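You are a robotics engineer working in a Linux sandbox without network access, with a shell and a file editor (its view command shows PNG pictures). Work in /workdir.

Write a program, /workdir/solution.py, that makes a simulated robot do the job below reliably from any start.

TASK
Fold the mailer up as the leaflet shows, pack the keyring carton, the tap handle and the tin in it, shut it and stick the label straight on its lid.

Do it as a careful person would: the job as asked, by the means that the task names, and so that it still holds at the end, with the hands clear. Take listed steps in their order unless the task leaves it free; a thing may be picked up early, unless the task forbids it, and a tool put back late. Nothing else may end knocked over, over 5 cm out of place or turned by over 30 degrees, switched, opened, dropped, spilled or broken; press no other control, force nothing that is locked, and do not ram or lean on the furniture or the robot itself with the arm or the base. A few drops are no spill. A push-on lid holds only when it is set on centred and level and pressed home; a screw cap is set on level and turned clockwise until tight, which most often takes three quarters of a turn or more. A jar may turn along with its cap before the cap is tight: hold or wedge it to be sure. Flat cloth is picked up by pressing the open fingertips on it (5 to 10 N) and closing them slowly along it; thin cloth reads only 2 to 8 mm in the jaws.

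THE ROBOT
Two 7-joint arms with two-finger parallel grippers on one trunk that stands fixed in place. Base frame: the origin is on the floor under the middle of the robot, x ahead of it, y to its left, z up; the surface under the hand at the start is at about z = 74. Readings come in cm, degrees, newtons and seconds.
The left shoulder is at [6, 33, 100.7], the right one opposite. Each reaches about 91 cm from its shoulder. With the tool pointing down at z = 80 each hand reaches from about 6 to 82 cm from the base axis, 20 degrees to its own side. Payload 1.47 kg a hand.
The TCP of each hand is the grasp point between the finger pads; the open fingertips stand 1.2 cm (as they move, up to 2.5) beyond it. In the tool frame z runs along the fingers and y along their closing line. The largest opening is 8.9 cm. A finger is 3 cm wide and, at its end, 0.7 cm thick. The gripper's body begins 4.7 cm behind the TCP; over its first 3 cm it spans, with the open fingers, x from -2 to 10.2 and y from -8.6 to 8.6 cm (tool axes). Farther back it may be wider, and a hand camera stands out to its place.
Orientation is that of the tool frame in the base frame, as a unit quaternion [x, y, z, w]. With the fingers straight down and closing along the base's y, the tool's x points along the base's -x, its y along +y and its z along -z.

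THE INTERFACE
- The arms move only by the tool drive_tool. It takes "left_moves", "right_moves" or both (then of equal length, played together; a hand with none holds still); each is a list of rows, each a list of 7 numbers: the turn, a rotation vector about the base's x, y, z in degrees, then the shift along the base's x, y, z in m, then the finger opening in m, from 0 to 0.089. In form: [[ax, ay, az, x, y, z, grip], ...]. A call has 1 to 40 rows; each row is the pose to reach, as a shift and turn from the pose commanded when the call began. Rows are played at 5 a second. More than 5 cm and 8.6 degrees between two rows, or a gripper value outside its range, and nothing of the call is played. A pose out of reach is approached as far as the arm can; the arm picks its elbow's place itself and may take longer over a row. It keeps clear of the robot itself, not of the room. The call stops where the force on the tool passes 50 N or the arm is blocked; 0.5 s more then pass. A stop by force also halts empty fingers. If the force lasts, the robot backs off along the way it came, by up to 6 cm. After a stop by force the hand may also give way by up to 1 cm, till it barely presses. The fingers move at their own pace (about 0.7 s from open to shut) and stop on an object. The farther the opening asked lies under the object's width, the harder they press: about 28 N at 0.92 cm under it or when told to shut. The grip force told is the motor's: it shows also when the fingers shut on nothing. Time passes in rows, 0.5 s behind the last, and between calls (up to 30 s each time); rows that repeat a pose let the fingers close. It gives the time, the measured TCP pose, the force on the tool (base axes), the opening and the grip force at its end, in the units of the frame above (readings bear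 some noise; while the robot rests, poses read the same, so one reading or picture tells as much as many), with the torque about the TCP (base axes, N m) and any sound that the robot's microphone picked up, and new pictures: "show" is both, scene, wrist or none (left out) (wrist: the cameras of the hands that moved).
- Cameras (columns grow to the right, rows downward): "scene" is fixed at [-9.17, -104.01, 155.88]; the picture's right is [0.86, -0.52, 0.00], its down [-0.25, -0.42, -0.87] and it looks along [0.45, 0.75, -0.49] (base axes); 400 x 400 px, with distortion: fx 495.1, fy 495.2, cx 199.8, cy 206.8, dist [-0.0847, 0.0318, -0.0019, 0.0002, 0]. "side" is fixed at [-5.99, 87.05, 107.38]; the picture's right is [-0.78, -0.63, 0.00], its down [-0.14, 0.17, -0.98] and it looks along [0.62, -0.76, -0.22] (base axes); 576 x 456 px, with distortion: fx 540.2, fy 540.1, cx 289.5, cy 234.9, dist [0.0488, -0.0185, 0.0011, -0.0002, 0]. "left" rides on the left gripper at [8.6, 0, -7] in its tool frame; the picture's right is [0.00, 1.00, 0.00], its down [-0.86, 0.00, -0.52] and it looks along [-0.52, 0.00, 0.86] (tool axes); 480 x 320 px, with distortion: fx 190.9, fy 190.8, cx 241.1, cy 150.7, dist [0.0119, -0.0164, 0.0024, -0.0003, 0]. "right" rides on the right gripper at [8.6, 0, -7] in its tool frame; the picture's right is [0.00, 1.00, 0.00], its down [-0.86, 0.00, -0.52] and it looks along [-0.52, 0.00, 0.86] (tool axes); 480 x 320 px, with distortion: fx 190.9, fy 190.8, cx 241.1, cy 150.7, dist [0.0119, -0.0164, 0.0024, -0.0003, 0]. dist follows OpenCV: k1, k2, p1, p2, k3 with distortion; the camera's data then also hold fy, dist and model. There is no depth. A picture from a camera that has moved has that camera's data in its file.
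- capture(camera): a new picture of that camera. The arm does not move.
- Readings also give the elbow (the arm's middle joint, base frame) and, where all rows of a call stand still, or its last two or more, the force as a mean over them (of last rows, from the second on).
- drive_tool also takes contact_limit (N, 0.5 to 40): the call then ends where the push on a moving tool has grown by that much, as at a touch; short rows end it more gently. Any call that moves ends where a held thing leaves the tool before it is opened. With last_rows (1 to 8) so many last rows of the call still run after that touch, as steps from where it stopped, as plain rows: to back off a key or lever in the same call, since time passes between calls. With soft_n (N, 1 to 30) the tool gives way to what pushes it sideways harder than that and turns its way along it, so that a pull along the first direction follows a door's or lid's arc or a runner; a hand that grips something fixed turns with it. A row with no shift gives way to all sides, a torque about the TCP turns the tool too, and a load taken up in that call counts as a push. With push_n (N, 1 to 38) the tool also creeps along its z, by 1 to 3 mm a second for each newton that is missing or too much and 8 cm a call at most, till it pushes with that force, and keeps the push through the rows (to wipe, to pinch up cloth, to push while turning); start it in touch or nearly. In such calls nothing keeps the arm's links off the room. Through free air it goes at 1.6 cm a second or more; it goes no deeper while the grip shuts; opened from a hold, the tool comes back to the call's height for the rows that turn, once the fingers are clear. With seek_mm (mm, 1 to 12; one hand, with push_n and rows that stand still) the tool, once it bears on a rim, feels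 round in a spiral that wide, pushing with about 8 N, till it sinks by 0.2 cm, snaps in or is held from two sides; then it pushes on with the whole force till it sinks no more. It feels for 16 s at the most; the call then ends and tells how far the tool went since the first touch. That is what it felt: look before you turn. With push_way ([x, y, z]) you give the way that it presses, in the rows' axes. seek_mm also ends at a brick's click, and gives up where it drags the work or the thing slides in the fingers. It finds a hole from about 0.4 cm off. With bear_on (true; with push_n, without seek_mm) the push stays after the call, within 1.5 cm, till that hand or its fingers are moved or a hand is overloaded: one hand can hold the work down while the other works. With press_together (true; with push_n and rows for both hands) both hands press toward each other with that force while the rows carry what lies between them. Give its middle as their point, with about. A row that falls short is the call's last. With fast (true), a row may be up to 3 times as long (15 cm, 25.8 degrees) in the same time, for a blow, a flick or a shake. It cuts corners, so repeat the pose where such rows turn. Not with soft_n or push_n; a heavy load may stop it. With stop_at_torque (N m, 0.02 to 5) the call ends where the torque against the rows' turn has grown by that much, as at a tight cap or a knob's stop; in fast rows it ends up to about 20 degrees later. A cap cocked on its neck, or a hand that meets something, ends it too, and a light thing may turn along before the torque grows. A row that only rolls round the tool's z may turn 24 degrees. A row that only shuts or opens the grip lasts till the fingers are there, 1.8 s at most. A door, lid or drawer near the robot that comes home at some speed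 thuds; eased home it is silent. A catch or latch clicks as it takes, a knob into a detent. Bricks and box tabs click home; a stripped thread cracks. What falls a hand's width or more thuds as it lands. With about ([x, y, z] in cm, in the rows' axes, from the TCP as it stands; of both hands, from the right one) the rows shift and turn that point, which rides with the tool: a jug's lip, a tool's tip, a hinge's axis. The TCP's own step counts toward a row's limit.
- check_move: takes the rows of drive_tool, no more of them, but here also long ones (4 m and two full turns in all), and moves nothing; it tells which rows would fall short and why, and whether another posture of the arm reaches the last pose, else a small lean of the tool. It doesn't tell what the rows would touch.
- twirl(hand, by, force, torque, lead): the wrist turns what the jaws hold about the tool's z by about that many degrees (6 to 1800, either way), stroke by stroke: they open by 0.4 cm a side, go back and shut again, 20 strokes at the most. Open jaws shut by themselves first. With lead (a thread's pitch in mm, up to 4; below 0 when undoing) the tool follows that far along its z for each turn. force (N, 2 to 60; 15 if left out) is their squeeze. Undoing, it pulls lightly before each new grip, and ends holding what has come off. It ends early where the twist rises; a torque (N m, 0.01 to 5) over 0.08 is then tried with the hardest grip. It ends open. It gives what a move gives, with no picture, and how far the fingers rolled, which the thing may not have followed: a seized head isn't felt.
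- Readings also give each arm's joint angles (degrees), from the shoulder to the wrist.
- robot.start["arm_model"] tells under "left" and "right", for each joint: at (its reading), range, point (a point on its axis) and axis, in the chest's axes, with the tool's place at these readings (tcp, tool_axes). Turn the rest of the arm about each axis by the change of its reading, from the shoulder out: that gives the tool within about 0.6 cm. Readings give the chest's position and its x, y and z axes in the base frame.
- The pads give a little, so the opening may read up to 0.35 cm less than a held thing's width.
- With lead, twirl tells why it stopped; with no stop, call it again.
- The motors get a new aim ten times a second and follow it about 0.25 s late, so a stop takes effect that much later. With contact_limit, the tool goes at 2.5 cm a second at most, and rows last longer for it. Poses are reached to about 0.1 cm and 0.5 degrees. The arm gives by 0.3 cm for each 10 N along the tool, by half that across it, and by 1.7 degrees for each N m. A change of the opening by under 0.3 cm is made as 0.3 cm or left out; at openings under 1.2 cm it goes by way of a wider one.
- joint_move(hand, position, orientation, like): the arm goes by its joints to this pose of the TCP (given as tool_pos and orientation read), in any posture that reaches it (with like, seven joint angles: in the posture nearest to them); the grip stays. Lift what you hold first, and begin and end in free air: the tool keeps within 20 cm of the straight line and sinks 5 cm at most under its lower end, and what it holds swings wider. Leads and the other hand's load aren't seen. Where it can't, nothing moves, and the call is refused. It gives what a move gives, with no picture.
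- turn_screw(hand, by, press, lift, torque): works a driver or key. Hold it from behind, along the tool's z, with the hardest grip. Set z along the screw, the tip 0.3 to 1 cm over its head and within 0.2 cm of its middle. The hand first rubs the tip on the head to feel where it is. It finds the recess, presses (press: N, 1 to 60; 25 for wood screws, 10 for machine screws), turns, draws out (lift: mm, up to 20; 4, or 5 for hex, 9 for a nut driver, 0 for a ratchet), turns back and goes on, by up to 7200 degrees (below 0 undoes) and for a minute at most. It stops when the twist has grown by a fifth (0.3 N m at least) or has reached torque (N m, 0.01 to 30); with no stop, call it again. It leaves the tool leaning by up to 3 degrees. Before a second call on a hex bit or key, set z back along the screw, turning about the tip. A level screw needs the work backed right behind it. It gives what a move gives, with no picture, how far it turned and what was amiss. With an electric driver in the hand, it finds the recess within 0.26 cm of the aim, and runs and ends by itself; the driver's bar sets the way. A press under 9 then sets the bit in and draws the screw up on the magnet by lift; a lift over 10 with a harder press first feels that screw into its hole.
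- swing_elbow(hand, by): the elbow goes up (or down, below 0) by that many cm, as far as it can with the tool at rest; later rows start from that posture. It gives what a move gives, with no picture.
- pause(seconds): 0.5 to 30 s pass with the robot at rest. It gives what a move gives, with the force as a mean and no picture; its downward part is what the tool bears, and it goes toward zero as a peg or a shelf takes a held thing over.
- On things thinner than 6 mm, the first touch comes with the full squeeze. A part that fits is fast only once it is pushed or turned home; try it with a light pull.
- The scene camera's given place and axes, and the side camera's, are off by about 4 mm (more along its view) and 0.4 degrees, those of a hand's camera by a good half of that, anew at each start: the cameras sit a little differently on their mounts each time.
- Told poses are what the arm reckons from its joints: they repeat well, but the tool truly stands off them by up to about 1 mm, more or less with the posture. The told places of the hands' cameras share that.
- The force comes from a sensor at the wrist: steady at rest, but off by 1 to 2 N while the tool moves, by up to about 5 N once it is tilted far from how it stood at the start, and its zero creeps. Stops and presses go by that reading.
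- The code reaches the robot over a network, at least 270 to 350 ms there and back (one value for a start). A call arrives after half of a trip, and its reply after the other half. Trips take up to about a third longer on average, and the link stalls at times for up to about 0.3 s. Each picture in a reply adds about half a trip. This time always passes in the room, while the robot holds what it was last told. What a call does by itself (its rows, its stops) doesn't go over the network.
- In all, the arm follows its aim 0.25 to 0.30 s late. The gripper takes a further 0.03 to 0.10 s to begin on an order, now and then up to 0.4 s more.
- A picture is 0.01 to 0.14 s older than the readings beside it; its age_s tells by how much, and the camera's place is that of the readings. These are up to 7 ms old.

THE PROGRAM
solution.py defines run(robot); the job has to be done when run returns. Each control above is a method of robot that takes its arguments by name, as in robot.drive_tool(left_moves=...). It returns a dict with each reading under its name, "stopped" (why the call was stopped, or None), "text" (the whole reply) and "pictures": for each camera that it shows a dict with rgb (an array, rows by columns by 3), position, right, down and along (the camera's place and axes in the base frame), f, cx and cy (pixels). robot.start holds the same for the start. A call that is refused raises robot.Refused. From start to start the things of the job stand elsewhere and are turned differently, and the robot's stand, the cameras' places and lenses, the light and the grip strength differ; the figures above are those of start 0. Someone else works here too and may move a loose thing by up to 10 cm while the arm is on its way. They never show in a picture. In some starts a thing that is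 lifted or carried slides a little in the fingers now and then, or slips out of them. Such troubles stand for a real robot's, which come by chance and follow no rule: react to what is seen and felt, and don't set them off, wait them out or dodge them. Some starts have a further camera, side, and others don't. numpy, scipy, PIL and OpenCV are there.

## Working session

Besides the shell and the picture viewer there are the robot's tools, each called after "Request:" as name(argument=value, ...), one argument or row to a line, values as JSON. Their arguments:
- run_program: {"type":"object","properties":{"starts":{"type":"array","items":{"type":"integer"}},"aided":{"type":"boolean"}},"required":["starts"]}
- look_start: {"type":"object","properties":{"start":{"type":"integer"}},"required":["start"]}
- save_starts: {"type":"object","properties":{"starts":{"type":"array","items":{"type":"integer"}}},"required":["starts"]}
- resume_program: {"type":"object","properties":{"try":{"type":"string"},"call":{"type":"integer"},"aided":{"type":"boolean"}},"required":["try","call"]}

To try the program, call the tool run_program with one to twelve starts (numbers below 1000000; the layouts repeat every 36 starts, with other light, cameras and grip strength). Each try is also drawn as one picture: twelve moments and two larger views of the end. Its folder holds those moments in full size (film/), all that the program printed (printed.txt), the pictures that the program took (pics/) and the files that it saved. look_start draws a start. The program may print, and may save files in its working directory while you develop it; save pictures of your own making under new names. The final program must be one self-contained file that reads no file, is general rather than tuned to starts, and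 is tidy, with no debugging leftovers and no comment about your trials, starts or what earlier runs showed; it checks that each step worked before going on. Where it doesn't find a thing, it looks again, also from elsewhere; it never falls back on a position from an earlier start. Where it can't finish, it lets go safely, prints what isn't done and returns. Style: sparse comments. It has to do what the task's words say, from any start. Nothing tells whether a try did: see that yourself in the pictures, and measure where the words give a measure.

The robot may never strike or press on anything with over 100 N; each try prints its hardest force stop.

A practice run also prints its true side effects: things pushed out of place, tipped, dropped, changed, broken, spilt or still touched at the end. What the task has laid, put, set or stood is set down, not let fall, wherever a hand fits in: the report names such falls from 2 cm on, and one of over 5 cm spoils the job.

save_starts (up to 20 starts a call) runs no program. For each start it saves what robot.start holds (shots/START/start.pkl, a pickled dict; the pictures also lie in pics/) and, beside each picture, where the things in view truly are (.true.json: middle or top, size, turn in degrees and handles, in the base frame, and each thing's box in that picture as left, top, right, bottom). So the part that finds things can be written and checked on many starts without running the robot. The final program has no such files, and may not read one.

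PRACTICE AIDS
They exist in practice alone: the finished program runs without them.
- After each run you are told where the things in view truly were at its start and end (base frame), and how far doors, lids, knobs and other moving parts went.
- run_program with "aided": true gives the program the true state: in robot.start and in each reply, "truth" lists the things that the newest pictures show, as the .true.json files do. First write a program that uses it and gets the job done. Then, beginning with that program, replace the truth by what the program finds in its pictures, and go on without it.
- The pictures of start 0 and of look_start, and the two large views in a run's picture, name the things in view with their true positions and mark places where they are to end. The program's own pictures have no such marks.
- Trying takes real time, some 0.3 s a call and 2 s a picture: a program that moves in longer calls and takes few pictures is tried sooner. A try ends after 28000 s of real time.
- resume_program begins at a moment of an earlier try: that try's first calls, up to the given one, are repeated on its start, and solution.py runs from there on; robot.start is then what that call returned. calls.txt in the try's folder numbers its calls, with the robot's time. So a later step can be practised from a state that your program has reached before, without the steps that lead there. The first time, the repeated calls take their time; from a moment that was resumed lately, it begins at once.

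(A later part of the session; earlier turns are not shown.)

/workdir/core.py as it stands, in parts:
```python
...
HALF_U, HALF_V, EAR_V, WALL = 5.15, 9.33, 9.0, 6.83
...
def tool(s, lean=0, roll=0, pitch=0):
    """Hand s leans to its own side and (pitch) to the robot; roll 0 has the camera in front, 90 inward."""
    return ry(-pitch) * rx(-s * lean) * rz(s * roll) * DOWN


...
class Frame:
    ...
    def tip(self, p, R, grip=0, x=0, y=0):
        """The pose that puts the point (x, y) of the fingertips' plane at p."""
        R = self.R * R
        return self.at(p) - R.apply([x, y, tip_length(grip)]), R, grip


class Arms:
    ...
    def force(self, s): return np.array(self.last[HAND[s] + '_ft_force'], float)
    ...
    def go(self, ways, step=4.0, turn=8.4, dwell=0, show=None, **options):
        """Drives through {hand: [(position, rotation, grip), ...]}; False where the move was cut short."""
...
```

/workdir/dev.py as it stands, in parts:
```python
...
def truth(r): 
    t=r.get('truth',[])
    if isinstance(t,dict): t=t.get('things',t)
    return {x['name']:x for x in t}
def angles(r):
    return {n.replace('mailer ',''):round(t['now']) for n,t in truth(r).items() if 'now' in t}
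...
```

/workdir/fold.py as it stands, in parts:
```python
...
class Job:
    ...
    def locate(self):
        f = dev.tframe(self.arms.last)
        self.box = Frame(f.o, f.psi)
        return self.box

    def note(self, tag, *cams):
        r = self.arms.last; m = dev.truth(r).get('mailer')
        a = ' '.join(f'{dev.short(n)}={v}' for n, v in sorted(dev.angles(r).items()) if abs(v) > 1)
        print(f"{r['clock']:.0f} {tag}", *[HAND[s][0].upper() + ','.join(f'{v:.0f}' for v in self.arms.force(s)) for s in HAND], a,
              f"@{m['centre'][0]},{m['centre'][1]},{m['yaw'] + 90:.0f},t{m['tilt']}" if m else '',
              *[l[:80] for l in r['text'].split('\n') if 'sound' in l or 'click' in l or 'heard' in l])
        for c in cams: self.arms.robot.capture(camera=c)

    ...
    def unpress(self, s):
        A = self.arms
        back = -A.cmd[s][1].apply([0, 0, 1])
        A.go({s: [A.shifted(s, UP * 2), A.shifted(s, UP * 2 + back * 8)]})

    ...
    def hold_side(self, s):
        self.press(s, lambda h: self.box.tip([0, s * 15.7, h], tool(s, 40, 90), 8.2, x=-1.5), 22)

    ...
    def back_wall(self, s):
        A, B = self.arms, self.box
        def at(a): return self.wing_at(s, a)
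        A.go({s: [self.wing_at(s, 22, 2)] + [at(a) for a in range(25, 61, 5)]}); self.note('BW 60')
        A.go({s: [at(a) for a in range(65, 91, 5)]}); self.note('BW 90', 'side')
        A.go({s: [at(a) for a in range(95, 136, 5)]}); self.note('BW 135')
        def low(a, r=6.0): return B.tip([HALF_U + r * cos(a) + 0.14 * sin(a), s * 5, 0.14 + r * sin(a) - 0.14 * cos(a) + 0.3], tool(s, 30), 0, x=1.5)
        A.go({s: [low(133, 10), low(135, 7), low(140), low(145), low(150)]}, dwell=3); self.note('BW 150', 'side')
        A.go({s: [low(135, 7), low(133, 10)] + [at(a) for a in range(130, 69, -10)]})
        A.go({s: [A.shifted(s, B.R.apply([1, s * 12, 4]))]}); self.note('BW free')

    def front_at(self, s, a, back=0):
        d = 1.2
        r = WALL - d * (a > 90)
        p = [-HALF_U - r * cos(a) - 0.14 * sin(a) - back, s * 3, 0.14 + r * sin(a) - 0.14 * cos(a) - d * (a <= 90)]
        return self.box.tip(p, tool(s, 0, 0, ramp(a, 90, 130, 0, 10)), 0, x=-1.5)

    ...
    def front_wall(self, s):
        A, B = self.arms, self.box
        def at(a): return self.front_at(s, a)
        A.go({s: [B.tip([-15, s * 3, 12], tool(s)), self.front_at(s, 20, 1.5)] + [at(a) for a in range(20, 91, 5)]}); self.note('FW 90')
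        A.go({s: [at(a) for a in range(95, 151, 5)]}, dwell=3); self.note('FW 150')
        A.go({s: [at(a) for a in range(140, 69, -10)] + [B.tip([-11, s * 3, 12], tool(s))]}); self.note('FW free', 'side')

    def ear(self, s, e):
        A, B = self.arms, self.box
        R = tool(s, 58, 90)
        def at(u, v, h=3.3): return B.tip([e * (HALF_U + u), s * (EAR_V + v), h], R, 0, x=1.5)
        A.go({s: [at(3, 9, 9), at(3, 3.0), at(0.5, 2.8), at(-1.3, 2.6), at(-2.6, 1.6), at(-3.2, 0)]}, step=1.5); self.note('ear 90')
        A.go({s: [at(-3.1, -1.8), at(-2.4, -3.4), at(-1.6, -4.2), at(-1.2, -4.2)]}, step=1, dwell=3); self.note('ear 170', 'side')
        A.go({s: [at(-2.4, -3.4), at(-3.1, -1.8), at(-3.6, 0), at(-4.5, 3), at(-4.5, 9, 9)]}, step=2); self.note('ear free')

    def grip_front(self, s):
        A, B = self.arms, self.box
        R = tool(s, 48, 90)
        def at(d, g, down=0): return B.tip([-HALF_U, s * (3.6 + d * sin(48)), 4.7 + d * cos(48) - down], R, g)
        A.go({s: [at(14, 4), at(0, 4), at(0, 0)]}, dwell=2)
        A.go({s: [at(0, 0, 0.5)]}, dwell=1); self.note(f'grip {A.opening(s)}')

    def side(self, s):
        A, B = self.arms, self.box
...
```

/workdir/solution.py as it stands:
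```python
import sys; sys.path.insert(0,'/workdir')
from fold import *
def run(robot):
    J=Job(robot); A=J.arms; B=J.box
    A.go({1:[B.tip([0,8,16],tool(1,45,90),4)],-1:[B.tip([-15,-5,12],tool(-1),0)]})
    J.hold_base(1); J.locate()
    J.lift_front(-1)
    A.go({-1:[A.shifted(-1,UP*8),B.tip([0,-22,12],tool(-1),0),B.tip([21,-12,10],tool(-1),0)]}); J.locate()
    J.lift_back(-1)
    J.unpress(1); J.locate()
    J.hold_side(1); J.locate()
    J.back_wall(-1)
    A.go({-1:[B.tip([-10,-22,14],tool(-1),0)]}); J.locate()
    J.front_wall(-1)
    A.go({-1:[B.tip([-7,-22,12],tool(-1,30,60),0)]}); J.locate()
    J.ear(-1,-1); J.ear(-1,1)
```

```bash
cd /workdir && python3 - <<'EOF'
s=open('fold.py').read()
s=s.replace("self.box.tip([0, s * 15.7, h], tool(s, 40, 90), 8.2, x=-1.5), 22)","self.box.tip([0, s * 18.5, h], tool(s, 50, 90), 7, x=-1.5), 25)")
a=s.index('    def ear('); b=s.index('    def grip_front')
s=s[:a]+'''    def ear(self, s, e):
        A, B = self.arms, self.box
        def at(u, v, h, R): return B.tip([e * (HALF_U + u), s * (EAR_V + v), h], R, 0)
        if e < 0:
            Q = tool(s, 25, 0, 5)
            first = [at(4, 3.6, 10, Q)] + [at(u, v, 1.8, Q) for u, v in ((4, 3.6), (1, 3.6), (-1, 3.3), (-2.6, 2.4), (-3.2, 0.6))]
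        else:
            R, Q = tool(s, 60, 90), tool(s, 30, 10, 22)
            first = [at(3.5, 10, 8, R), at(3.5, 3.2, 2.2, R), at(0.5, 3.2, 2.2, R), at(-1.8, 3.1, 2.2, R), at(-3.2, 2.7, 2.2, tool(s, 57, 80, 12)),
                     at(-3.6, 1.8, 2.2, tool(s, 46, 45, 26)), at(-3.5, 0.4, 2.0, Q)]
        A.go({s: first[:2]})
        A.go({s: first[2:]}, step=1.2); self.note('ear 130')
        A.go({s: [at(u, v, 1.9, Q) for u, v in ((-3.5, -1.2), (-3.6, -2.6), (-3.4, -3.6), (-2.9, -3.9))]}, step=1, dwell=1); self.note('ear 160', 'side')
        A.go({s: [at(-4.2, -3.2, 2.5, Q), at(-4.6, -2.2, 5, Q), at(-5, -1, 9, Q), at(-5, 3, 13, Q)]}, step=2); self.note('ear free', 'scene')

'''+s[b:]
s=s.replace("low(140), low(145), low(150)]}, dwell=3)","low(140), low(145), low(150), low(155), low(160)]}, dwell=3)")
s=s.replace("for a in range(95, 151, 5)]}, dwell=3)","for a in range(95, 161, 5)]}, dwell=3)")
open('fold.py','w').write(s)
s=open('solution.py').read()
a=s.index("    A.go({-1:[B.tip([-7,-22,12]")
s=s[:a]+'''    A.go({-1:[B.tip([0,-24,13],tool(-1,30,45),0)]}); J.locate()
    J.ear(-1,1); J.ear(-1,-1)
    J.unpress(1); B=J.locate()
    A.go({-1:[B.tip([0,-22,12],tool(-1,40,50),7)],1:[B.tip([0,24,13],tool(1,50,90),0)]}); J.locate()
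    J.hold_side(-1); J.locate()
    J.ear(1,1); J.ear(1,-1)
'''
open('solution.py','w').write(s)
EOF
```

```text
(no output)
```

Request:
run_program(
  starts=[0],
  aided=true,
)

```text
start 0: the program ran to its end; ended at 148 s after 68 calls; force stops 1, the hardest at 50 N; side effects: so box right inner is still touched; picture: runs/025_start0/film.png
truly, at the start (base frame, cm): mailer middle [41.9, -0.4, 74.1], turned -100.0 degrees; keyring carton middle [64.9, 17.5, 74.8], turned 1.0 degrees; mailer inside top [42.3, -0.4, 74.3], turned -100.0 degrees; tap handle middle [52.5, 32.3, 74.9], turned 118.0 degrees; tin middle [35.6, 27.1, 74.9], turned 21.0 degrees; label middle [54.5, -34.6, 81.6], turned -61.0 degrees; mailer right outer wall middle [39.7, -12.9, 74.1], turned to -0.0 degrees (shut 90.0, open 0.0); mailer left inner wall middle [45.3, 19.5, 74.1], turned to -0.0 degrees (shut 90.0, open 0.0); mailer right front ear middle [31.7, -10.0, 74.1], turned to -0.0 degrees (shut 90.0, open 0.0); mailer right wall top middle [39.0, -16.6, 74.1], turned to -0.0 degrees (shut 90.0, open 0.0); mailer right inner wall middle [38.4, -20.2, 74.1], turned to -0.0 degrees (shut 90.0, open 0.0); mailer left wall top middle [44.7, 15.9, 74.1], turned to -0.0 degrees (shut 90.0, open 0.0); mailer right back ear middle [48.2, -12.9, 74.1], turned to 0.0 degrees (shut 90.0, open 0.0); mailer front wall middle [33.5, 1.1, 74.1], turned to 0.0 degrees (shut 90.0, open 0.0); mailer back wall middle [50.3, -1.8, 74.1], turned to -0.0 degrees (shut 90.0, open 0.0); mailer left outer wall middle [44.1, 12.2, 74.1], turned to -0.0 degrees (shut 90.0, open 0.0)
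truly, at the end (base frame, cm): mailer middle [45.0, 0.2, 74.2], turned -124.0 degrees; keyring carton middle [66.2, 17.2, 74.8], turned 5.0 degrees; mailer inside top [45.4, -0.1, 74.4], turned -124.0 degrees; tap handle middle [52.5, 32.3, 74.9], turned 118.0 degrees; tin middle [35.6, 27.1, 74.9], turned 21.0 degrees; label middle [54.5, -34.6, 81.6], turned -61.0 degrees; mailer right wall top middle [35.8, -13.5, 74.2], turned to 0.6 degrees (shut 90.0, open 0.0); mailer right inner wall middle [33.7, -16.5, 74.1], turned to 0.5 degrees (shut 90.0, open 0.0); mailer right outer wall middle [37.9, -10.4, 74.2], turned to -1.5 degrees (shut 90.0, open 0.0); mailer right front ear middle [33.7, -5.7, 77.4], turned to -5.3 degrees (shut 90.0, open 0.0); mailer right back ear middle [43.2, -10.8, 78.1], turned to 61.6 degrees (shut 90.0, open 0.0); mailer left front ear middle [46.4, 12.9, 77.3], turned to -3.2 degrees (shut 90.0, open 0.0); mailer right lid wing middle [46.6, -13.4, 85.5], turned to 27.7 degrees (shut 90.0, open 0.0); mailer front wall middle [40.1, 3.5, 77.5], turned to 76.6 degrees (shut 90.0, open 0.0); mailer left outer wall middle [52.2, 10.7, 74.2], turned to 0.4 degrees (shut 90.0, open 0.0); mailer left wall top middle [54.3, 13.8, 74.2], turned to 0.7 degrees (shut 90.0, open 0.0)
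truly, parts that move: mailer right outer wall turns from 90 (shut) to 0 (open) degrees: -0 at the start, -4.7 to 0.6 on the way, -1.5 at the end; mailer left inner wall turns from 90 (shut) to 0 (open) degrees: -0 at the start, -0 to 1 on the way, 0.2 at the end; mailer right front ear turns from 90 (shut) to 0 (open) degrees: -0 at the start, -16.7 to -0 on the way, -5.3 at the end; mailer right wall top turns from 90 (shut) to 0 (open) degrees: -0 at the start, -0.7 to 1.7 on the way, 0.6 at the end; mailer right inner wall turns from 90 (shut) to 0 (open) degrees: -0 at the start, -0.1 to 1.7 on the way, 0.5 at the end; mailer left wall top turns from 90 (shut) to 0 (open) degrees: -0 at the start, -0.9 to 1.4 on the way, 0.7 at the end; mailer right back ear turns from 90 (shut) to 0 (open) degrees: 0 at the start, -16.9 to 117.1 on the way, 61.6 at the end; mailer front wall turns from 90 (shut) to 0 (open) degrees: 0 at the start, 0 to 145.6 on the way, 76.6 at the end
,t0
13 unloaded L-2,3,24 R-6,2,2  @42.2,-0.5,-10,t0
15 nudged L-1,2,22 R-5,2,-1 FW=6 @42.3,-0.6,-10,t0
16 handed L-1,2,23 R-4,2,-2 FW=7 @42.3,-0.6,-10,t0
18 FW 35 L-1,1,22 R-5,1,-1 FW=34 @42.3,-0.6,-10,t0
20 FW 65 L-1,1,22 R-4,0,2 FW=65 @42.3,-0.6,-10,t0
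22 FW A L-1,1,23 R0,0,0 FW=30 @42.3,-0.6,-10,t0
31 edge -0.09 0.09 L-2,2,22 R7,-2,1 FW=30 @42.3,-0.6,-10,t0
32 unloaded L-2,2,23 R6,-2,-0 FW=30 @42.3,-0.6,-10,t0
34 nudged L-2,2,23 R3,-4,0 BW=2 FW=30 RLW=8 @42.3,-0.6,-10,t0
35 handed L-2,2,23 R6,-4,0 BW=2 FW=30 RLW=4 @42.3,-0.6,-10,t0
39 BW 35 L-2,2,23 R4,-1,1 BW=28 FW=30 L=12 RLW=5 @42.3,-0.6,-10,t0
42 BW 70 L-2,2,23 R2,-0,0 BW=64 FW=30 L=10 RLW=6 @42.3,-0.6,-10,t0
45 BW A L-2,2,23 R0,0,0 BW=26 FW=30 @42.3,-0.6,-10,t0
52 held L-6,1,25 R0,0,0  @42.2,-0.6,-10,t0
56 BW 60 L-5,1,25 R1,-0,-0 L=6 RLW=2 @42.1,-0.5,-10,t0
58 BW 90 L-5,1,24 R2,1,-0 L=7 @42.1,-0.5,-10,t0
61 BW 135 L-5,1,24 R1,-0,1 L=7 @42.1,-0.5,-10,t0
64 BW 150 L-4,1,24 R4,-2,20 BW=144 LBE=-14 L=2 RBE=-14 @42.2,-0.5,-10,t0
69 BW free L-4,1,24 R0,-0,0 BW=77 LBE=-5 RBE=-5 @42.1,-0.5,-10,t0
77 FW 90 L-3,-0,23 R-3,0,2 BW=77 FW=86 LBE=-5 @42.5,-0.6,-9,t0
81 FW 150 L-2,-0,23 R-7,-4,22 BW=76 FW=146 LBE=-5 LFE=-17 RBE=-5 RFE=-17 @43.0,-0.6,-8,t0
84 FW free L-2,0,23 R0,0,0 BW=76 FW=77 LBE=-5 LFE=-5 RFE=-5 @43.0,-0.6,-8,t0
94 ear 130 L-0,1,19 R-1,-10,2 LBE=-5 LFE=-5 LOW=3 RBE=34 RLW=51 ROW=-5 @40.4,0.8,-18,t3
97 ear 160 L3,4,9 R-3,-12,4 BW=98 LBE=-5 LFE=-5 LOW=4 RBE=17 RLW=54 @40.6,3.7,-19,t4
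100 ear free L1,2,11 R0,-0,-0 BW=77 LBE=-5 LFE=-5 RBE=14 RLW=27 @39.8,3.9,-21,t0
106 ear 130 L2,3,9 R-0,-2,0 LBE=-5 LFE=-5 RBE=43 RLW=27 @40.5,3.9,-19,t0
109 ear 160 L2,3,9 R-1,-4,2 LBE=-5 LFE=-5 RBE=117 RFE=-5 RLW=53 @40.5,3.9,-19,t0
112 ear free L1,1,10 R0,-0,0 LBE=-5 LFE=-5 RBE=62 RLW=28 @41.0,3.6,-17,t0
123 held L-0,-0,-0 R0,-4,22 LFE=-5 RBE=62 RFE=-5 RLW=28 @40.9,3.6,-17,t0
130 ear 130 L1,1,-0 R-2,-2,21 LBE=100 LFE=-5 RBE=62 RFE=-5 @40.4,3.8,-15,t0
133 ear 160 L-1,0,0 R-2,-2,21 BW=66 FW=76 LBE=158 LFE=-5 RBE=62 RFE=-5 @40.5,3.8,-15,t0
136 ear free L0,-0,-0 R-1,-3,21 LBE=84 LFE=-5 RBE=62 RFE=-5 @40.5,3.8,-15,t0
CUT stopped in row 6 (left hand): the force on the tool passed its limit at 50 N (the readings are from after the stop); the commanded pose is now the measured one []
141 ear 130 L0,0,-1 R0,0,4 FW=78 LBE=84 LFE=-3 RBE=62 RFE=-5 @43.8,1.3,-29,t0
144 ear 160 L0,0,-0 R0,0,4 FW=77 LBE=84 LFE=-3 RBE=62 RFE=-5 @44.3,0.9,-31,t0
147 ear free L-0,0,-0 R0,-0,4 FW=77 LFE=-3 RBE=62 RFE=-5 RLW=28 ROW=-2 @45.0,0.2,-34,t0
```

```bash
cd /workdir && ls runs/025_start0/film runs/025_start0/pics/*.png | tr '\n' ' ' | sed 's#runs/025_start0/pics/##g'; sed -n '44,68p' runs/025_start0/calls.txt | tr '\n' ';'; python3 - <<'EOF'
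from PIL import Image
import glob
fs=sorted(glob.glob('/workdir/runs/025_start0/pics/*side.png'))[4:]
print(fs)
ims=[Image.open(f).crop((200,100,530,380)).resize((495,420),Image.LANCZOS) for f in fs[:6]]
M=Image.new('RGB',(495*3,420*2))
for k,i in enumerate(ims): M.paste(i,(k%3*495,k//3*420))
M.save('/tmp/m.png')
EOF
```

```text
000_left.png 000_right.png 000_scene.png 000_side.png 028_side.png 037_side.png 041_side.png 051_side.png 058_side.png 060_scene.png 065_side.png 067_scene.png 079_side.png 081_scene.png 086_side.png 088_scene.png  runs/025_start0/film: 00_0s.png 01_12s.png 02_32s.png 03_45s.png 04_56s.png 05_68s.png 06_90s.png 07_100s.png 08_112s.png 09_125s.png 10_144s.png 11_148s.png 44 100.1 s drive_tool;45 100.4 s capture;46 103.8 s drive_tool;47 106.5 s drive_tool;48 108.9 s drive_tool;49 109.2 s capture;50 112.0 s drive_tool;51 112.4 s capture;52 113.8 s drive_tool;53 114.9 s drive_tool;54 118.3 s drive_tool;55 121.9 s drive_tool;56 123.2 s drive_tool;57 125.3 s drive_tool;58 130.2 s drive_tool;59 132.7 s drive_tool;60 133.0 s capture;61 135.9 s drive_tool;62 136.3 s capture;63 138.6 s drive_tool;64 141.4 s drive_tool;65 143.8 s drive_tool;66 144.2 s capture;67 147.0 s drive_tool;68 147.3 s capture;['/workdir/runs/025_start0/pics/051_side.png', '/workdir/runs/025_start0/pics/058_side.png', '/workdir/runs/025_start0/pics/065_side.png', '/workdir/runs/025_start0/pics/079_side.png', '/workdir/runs/025_start0/pics/086_side.png']
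```

View /tmp/m.png

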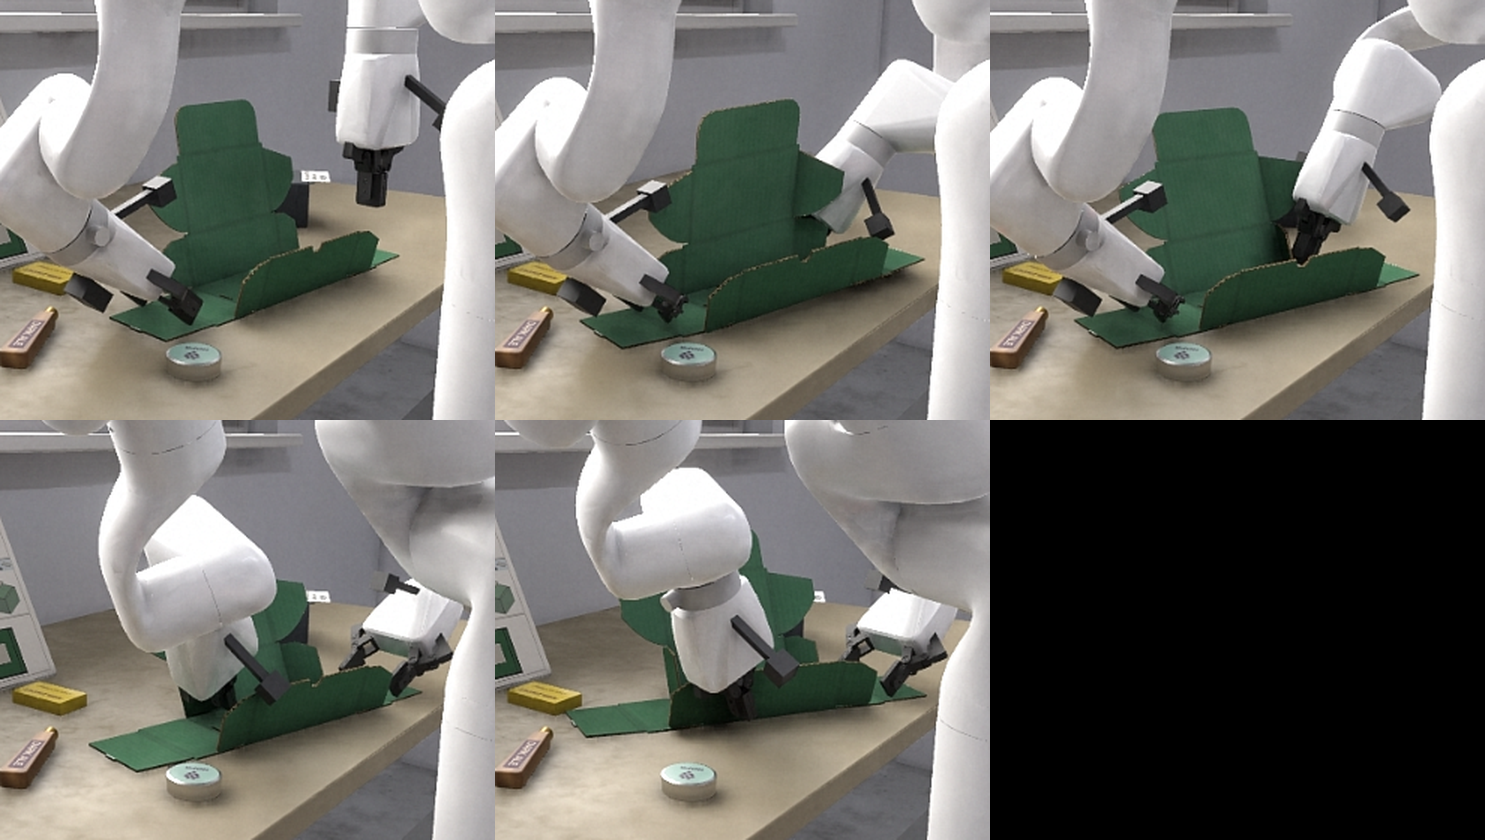

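```bash
cd /workdir && sed -n '35,41p' runs/025_start0/calls.txt | tr '\n' ';'; cat > solution.py <<'EOF'
import sys; sys.path.insert(0,'/workdir')
from fold import *
def fw(J):
    for c in ('side','scene','right'):
        t=dev.truth(J.arms.robot.capture(camera=c)).get('mailer front wall')
        if t: return t['now']
def run(robot):
    J=Job(robot); A=J.arms; B=J.box; s=-1
    def at(a,b=0): return J.front_at(s,a,b)
    print('rest',fw(J))
    A.go({s:[at(70,1)]})
    for peak,t in ((160,0),(160,8),(160,30),(160,30),(168,0)):
        J.locate()
        A.go({s:[at(a) for a in range(75,peak+1,5)]+[at(peak)]},dwell=2); a=dev.angles(A.last).get('front wall'); f=A.force(s)
        if t: robot.pause(seconds=t)
        A.go({s:[at(a) for a in range(150,69,-10)]+[at(70,1)]},dwell=1)
        print(peak,t,a,f,'rest',fw(J))
    B=J.locate()
    A.go({s:[B.tip([-9,-3,10],tool(s,0,0,10)),B.tip([-2,-3,10],tool(s,0,0,10)),B.tip([-2,-3,5.5],tool(s,0,0,0))]})
    for u in (-4.8,-5.8,-6.8,-7.8):
        A.go({s:[B.tip([u,-3,5],tool(s))]},dwell=2); a=fw(J); f=A.force(s)
        A.go({s:[B.tip([-2.5,-3,5],tool(s))]},dwell=1)
        print('back',a,f,'rest',fw(J))
EOF
```

```text
35 77.0 s drive_tool;36 81.2 s drive_tool;37 84.2 s drive_tool;38 84.5 s capture;39 86.9 s drive_tool;40 89.9 s drive_tool;41 94.5 s drive_tool;
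```

Request:
resume_program(
  try="runs/025_start0",
  call=37,
  aided=true,
)

```text
start 0: the program ran to its end; ended at 217 s after 37 calls; force stops 0; side effects: so box left inner is still touched; picture: runs/026_start0/film.png
truly, at the start (base frame, cm): mailer middle [41.9, -0.4, 74.1], turned -100.0 degrees; keyring carton middle [64.9, 17.5, 74.8], turned 1.0 degrees; mailer inside top [42.3, -0.4, 74.3], turned -100.0 degrees; tap handle middle [52.5, 32.3, 74.9], turned 118.0 degrees; tin middle [35.6, 27.1, 74.9], turned 21.0 degrees; label middle [54.5, -34.6, 81.6], turned -61.0 degrees; mailer right outer wall middle [39.7, -12.9, 74.1], turned to -0.0 degrees (shut 90.0, open 0.0); mailer left inner wall middle [45.3, 19.5, 74.1], turned to -0.0 degrees (shut 90.0, open 0.0); mailer right front ear middle [31.7, -10.0, 74.1], turned to -0.0 degrees (shut 90.0, open 0.0); mailer right wall top middle [39.0, -16.6, 74.1], turned to -0.0 degrees (shut 90.0, open 0.0); mailer right inner wall middle [38.4, -20.2, 74.1], turned to -0.0 degrees (shut 90.0, open 0.0); mailer left wall top middle [44.7, 15.9, 74.1], turned to -0.0 degrees (shut 90.0, open 0.0); mailer right back ear middle [48.2, -12.9, 74.1], turned to 0.0 degrees (shut 90.0, open 0.0); mailer front wall middle [33.5, 1.1, 74.1], turned to 0.0 degrees (shut 90.0, open 0.0); mailer back wall middle [50.3, -1.8, 74.1], turned to -0.0 degrees (shut 90.0, open 0.0); mailer left outer wall middle [44.1, 12.2, 74.1], turned to -0.0 degrees (shut 90.0, open 0.0)
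truly, at the end (base frame, cm): mailer middle [44.7, -0.5, 74.2], turned -94.0 degrees; keyring carton middle [64.9, 17.5, 74.8], turned 1.0 degrees; mailer inside top [45.1, -0.5, 74.3], turned -94.0 degrees; tap handle middle [52.5, 32.3, 74.9], turned 118.0 degrees; tin middle [35.6, 27.1, 74.9], turned 21.0 degrees; label middle [54.5, -34.6, 81.6], turned -61.0 degrees; mailer left inner wall middle [46.1, 19.6, 74.1], turned to 0.9 degrees (shut 90.0, open 0.0); mailer left wall top middle [45.8, 15.9, 74.1], turned to -0.5 degrees (shut 90.0, open 0.0); mailer left outer wall middle [45.6, 12.2, 74.2], turned to -0.5 degrees (shut 90.0, open 0.0); mailer front wall middle [38.6, -0.1, 77.4], turned to 74.5 degrees (shut 90.0, open 0.0); mailer left back ear middle [51.7, 10.3, 77.3], turned to -5.3 degrees (shut 90.0, open 0.0); mailer back wall middle [50.8, -0.9, 77.5], turned to 73.8 degrees (shut 90.0, open 0.0); mailer right front ear middle [37.0, -11.1, 77.0], turned to -22.6 degrees (shut 90.0, open 0.0); mailer left front ear middle [38.5, 11.0, 77.1], turned to -25.8 degrees (shut 90.0, open 0.0); mailer lid middle [53.0, -1.1, 85.5], turned to 1.0 degrees (shut 90.0, open 0.0); mailer right outer wall middle [43.8, -13.2, 74.2], turned to 0.3 degrees (shut 90.0, open 0.0)
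truly, parts that move: mailer right outer wall turns from 90 (shut) to 0 (open) degrees: -0 at the start, -0 to 0.7 on the way, 0.3 at the end; mailer left inner wall turns from 90 (shut) to 0 (open) degrees: -0 at the start, -0 to 3.3 on the way, 0.9 at the end; mailer right front ear turns from 90 (shut) to 0 (open) degrees: -0 at the start, -58.8 to -0 on the way, -22.6 at the end; mailer right wall top turns from 90 (shut) to 0 (open) degrees: -0 at the start, -0.1 to -0 on the way, -0.1 at the end; mailer right inner wall turns from 90 (shut) to 0 (open) degrees: -0 at the start, -0 to -0 on the way, -0 at the end; mailer left wall top turns from 90 (shut) to 0 (open) degrees: -0 at the start, -0.9 to 2.4 on the way, -0.5 at the end; mailer right back ear turns from 90 (shut) to 0 (open) degrees: 0 at the start, -16.9 to 0 on the way, -5.3 at the end; mailer front wall turns from 90 (shut) to 0 (open) degrees: 0 at the start, 0 to 157.5 on the way, 74.5 at the end
rest 76.6
160 0 148 [-9.4 -4.6 23.2] rest 82.4
160 8 149 [-8.  -4.7 21.7] rest 91.6
160 30 152 [-7.9 -3.8 17.2] rest 93.3
160 30 154 [-6.4 -2.9 13.6] rest 93.8
168 0 158 [-5.9 -4.2 20.3] rest 94.3
back 76.6 [ 1.3 -0.2  1.3] rest 78.8
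back 65.3 [2.1 1.  1.6] rest 77.8
back 54.6 [1.2 0.1 1. ] rest 76.1
back 46.1 [1.4 0.5 0.9] rest 74.5
```

```bash
cd /workdir && ls && cat core.py && cat model.py
```

```text
__pycache__
blank_avg.png
core.py
dev.py
fold.py
geo.py
model.py
mont.py
pics
poses.pkl
runs
shots
solution.py
start0
summ.py
vis.py
import re

import numpy as np
from scipy.spatial.transform import Rotation as Rot

TABLE = 74.0
HAND = {1: 'left', -1: 'right'}
DOWN = Rot.from_quat([0, 1, 0, 0])
UP = np.array([0, 0, 1.0])
CARD = 0.27
HALF_U, HALF_V, EAR_V, WALL = 5.15, 9.33, 9.0, 6.83
OUTER, TOP, INNER = 6.79, 0.7, 6.58


def rx(d): return Rot.from_euler('x', d, degrees=True)
def ry(d): return Rot.from_euler('y', d, degrees=True)
def rz(d): return Rot.from_euler('z', d, degrees=True)
def cos(d): return np.cos(np.radians(d))
def sin(d): return np.sin(np.radians(d))
def ray(d): return np.array([cos(d), sin(d)])
def ramp(x, x0, x1, y0, y1): return float(np.interp(x, [x0, x1], [y0, y1]))


def tool(s, lean=0, roll=0, pitch=0):
    """Hand s leans to its own side and (pitch) to the robot; roll 0 has the camera in front, 90 inward."""
    return ry(-pitch) * rx(-s * lean) * rz(s * roll) * DOWN


def tip_length(grip):
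    return float(np.interp(grip, [0, 3, 6, 7.5, 8.9], [2.45, 2.47, 2.08, 1.72, 1.2]))


class Frame:
    def __init__(self, origin, yaw, z=TABLE):
        self.o = np.array([origin[0], origin[1], z], float)
        self.yaw = yaw
        self.R = rz(yaw)

    def at(self, p): return self.o + self.R.apply(p)
    def local(self, p): return self.R.inv().apply(np.asarray(p, float) - self.o)

    def tip(self, p, R, grip=0, x=0, y=0):
        """The pose that puts the point (x, y) of the fingertips' plane at p."""
        R = self.R * R
        return self.at(p) - R.apply([x, y, tip_length(grip)]), R, grip


class Arms:
    def __init__(self, robot):
        self.robot, self.last = robot, robot.start
        self.cmd, self.loaded = {}, False
        for s in HAND:
            self.cmd[s] = (*self.pose(s), min(8.9, self.opening(s)))

    def pose(self, s):
        return np.array(self.last[HAND[s] + '_tool_pos'], float), Rot.from_quat(self.last[HAND[s] + '_orientation'])

    def force(self, s): return np.array(self.last[HAND[s] + '_ft_force'], float)
    def opening(self, s): return float(self.last[HAND[s] + '_opening'])
    def sync(self, s): self.cmd[s] = (*self.pose(s), self.cmd[s][2])

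    def shifted(self, s, d, grip=None):
        p, R, g = self.cmd[s]
        return p + d, R, g if grip is None else grip

    def rows(self, ways, step, turn):
        rows, now = {s: [] for s in ways}, {s: self.cmd[s] for s in ways}
        for k in range(max(map(len, ways.values()))):
            goal = {s: w[min(k, len(w) - 1)] for s, w in ways.items()}
            spin = {s: (goal[s][1] * now[s][1].inv()).as_rotvec() for s in ways}
            n = max(max(np.linalg.norm(goal[s][0] - now[s][0]) / step, np.degrees(np.linalg.norm(spin[s])) / turn)
                    for s in ways)
            n = max(1, int(np.ceil(n - 1e-6)))
            for s in ways:
                (p0, R0, g0), (p1, _, g1) = now[s], goal[s]
                rows[s] += [(p0 + (p1 - p0) * t, Rot.from_rotvec(spin[s] * t) * R0, g0 + (g1 - g0) * t)
                            for t in np.arange(1, n + 1) / n]
            now = goal
        return rows

    def go(self, ways, step=4.0, turn=8.4, dwell=0, show=None, **options):
        """Drives through {hand: [(position, rotation, grip), ...]}; False where the move was cut short."""
        rows = {s: r + r[-1:] * dwell for s, r in self.rows(ways, step, turn).items()}
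        while True:
            count = len(next(iter(rows.values())))
            args = dict(options, show=show) if show and count <= 40 else dict(options)
            for s in rows:
                p0, R0, _ = self.cmd[s]
                args[HAND[s] + '_moves'] = [
                    [*np.degrees((R * R0.inv()).as_rotvec()).tolist(), *((p - p0) / 100).tolist(),
                     float(np.clip(g / 100, 0, 0.089))] for p, R, g in rows[s][:40]]
            self.last = self.robot.drive_tool(**args)
            stopped, before = self.last['stopped'], dict(self.cmd)
            if not stopped and 'out of reach' not in self.last['text']:
                for s in rows:
                    self.cmd[s] = rows[s][:40][-1]
                    if 'push_n' in options:
                        self.sync(s)
                if count <= 40:
                    return True
                rows = {s: r[40:] for s, r in rows.items()}
                continue
            done = re.search(r'row (\d+)', stopped or self.last['text'].split('out of reach')[1])
            done = min(int(done.group(1)) if done else 1, count) - 1
            for s in rows:
                self.cmd[s] = rows[s][done]
            for s in (HAND if stopped else rows):
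                self.sync(s)
            if stopped and 'left the tool' in stopped and not self.loaded:
                ways = {s: rows[s][done:] if s in rows else [before[s]] for s in HAND}
                rows = self.rows(ways, step, turn)
                continue
            print('CUT', stopped, [l[:200] for l in self.last['text'].split('\n') if 'out of reach' in l])
            return False
from core import *


def mirrored(half): return half + [(u, -v) for u, v in half[::-1]]


def make_panels():
    """name: (parent, point on the crease, outward direction, outline), all as the blank lies flat."""
    panels = {
        'base': (None, None, None, mirrored([(-5.15, 9.33), (5.15, 9.33)])),
        'front': ('base', (-5.15, 0), (-1, 0), mirrored([(-5.15, 9), (-11.98, 9), (-11.98, 1), (-11.25, 0.7), (-10.98, 0.01)])),
        'back': ('base', (5.15, 0), (1, 0), mirrored([(5.15, 9), (11.98, 9)])),
        'lid': ('back', (11.98, 0), (1, 0), mirrored([(11.98, 8.22), (21.92, 8.22)])),
        'flap': ('lid', (21.92, 0), (1, 0), mirrored([(21.92, 7.8), (26.2, 7.8), (27.47, 7.27), (28, 6)]))}
    for s in HAND:
        def add(name, parent, v, outline):
            panels[name, s] = parent, (0, s * v), (0, s), [(a, s * b) for a, b in outline]
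        add('outer', 'base', 9.33, [(-5.15, 9.33), (5.15, 9.33), (5.15, 16.12), (-5.15, 16.12)])
        add('top', ('outer', s), 16.12, [(-4.8, 16.12), (4.8, 16.12), (4.8, 16.82), (-4.8, 16.82)])
        add('inner', ('top', s), 16.82, [(-4.8, 16.82), (4.8, 16.82), (4.5, 23.4), (-4.5, 23.4)])
        for name, e in (('front', -1), ('back', 1)):
            add(name + ' ear', name, 9, [(e * 5.5, 9), (e * 11.65, 9), (e * 11.65, 11.2), (e * 10.3, 13.6), (e * 5.5, 13.6)])
        add('wing', 'lid', 8.22, [(12.1, 8.22), (21, 8.22), (19, 14.1), (16.3, 14.1), (15, 12.7), (13.5, 11)])
    return panels


PANELS = make_panels()


def fold(angles):
    """name: (matrix, shift) that takes a panel from the flat blank's middle plane to its place."""
    places = {}
    for name, (parent, point, out, _) in PANELS.items():
        if parent is None:
            places[name] = np.eye(3), UP * CARD / 2
            continue
        M, t = places[parent]
        turn = Rot.from_rotvec(np.cross([*out, 0], UP) * np.radians(angles.get(name, 0))).as_matrix()
        point = np.array([*point, 0.0])
        places[name] = M @ turn, t + M @ (point - turn @ point)
    return places


def outlines(angles):
    return {name: np.array(PANELS[name][3]) @ M[:, :2].T + t for name, (M, t) in fold(angles).items()}
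```

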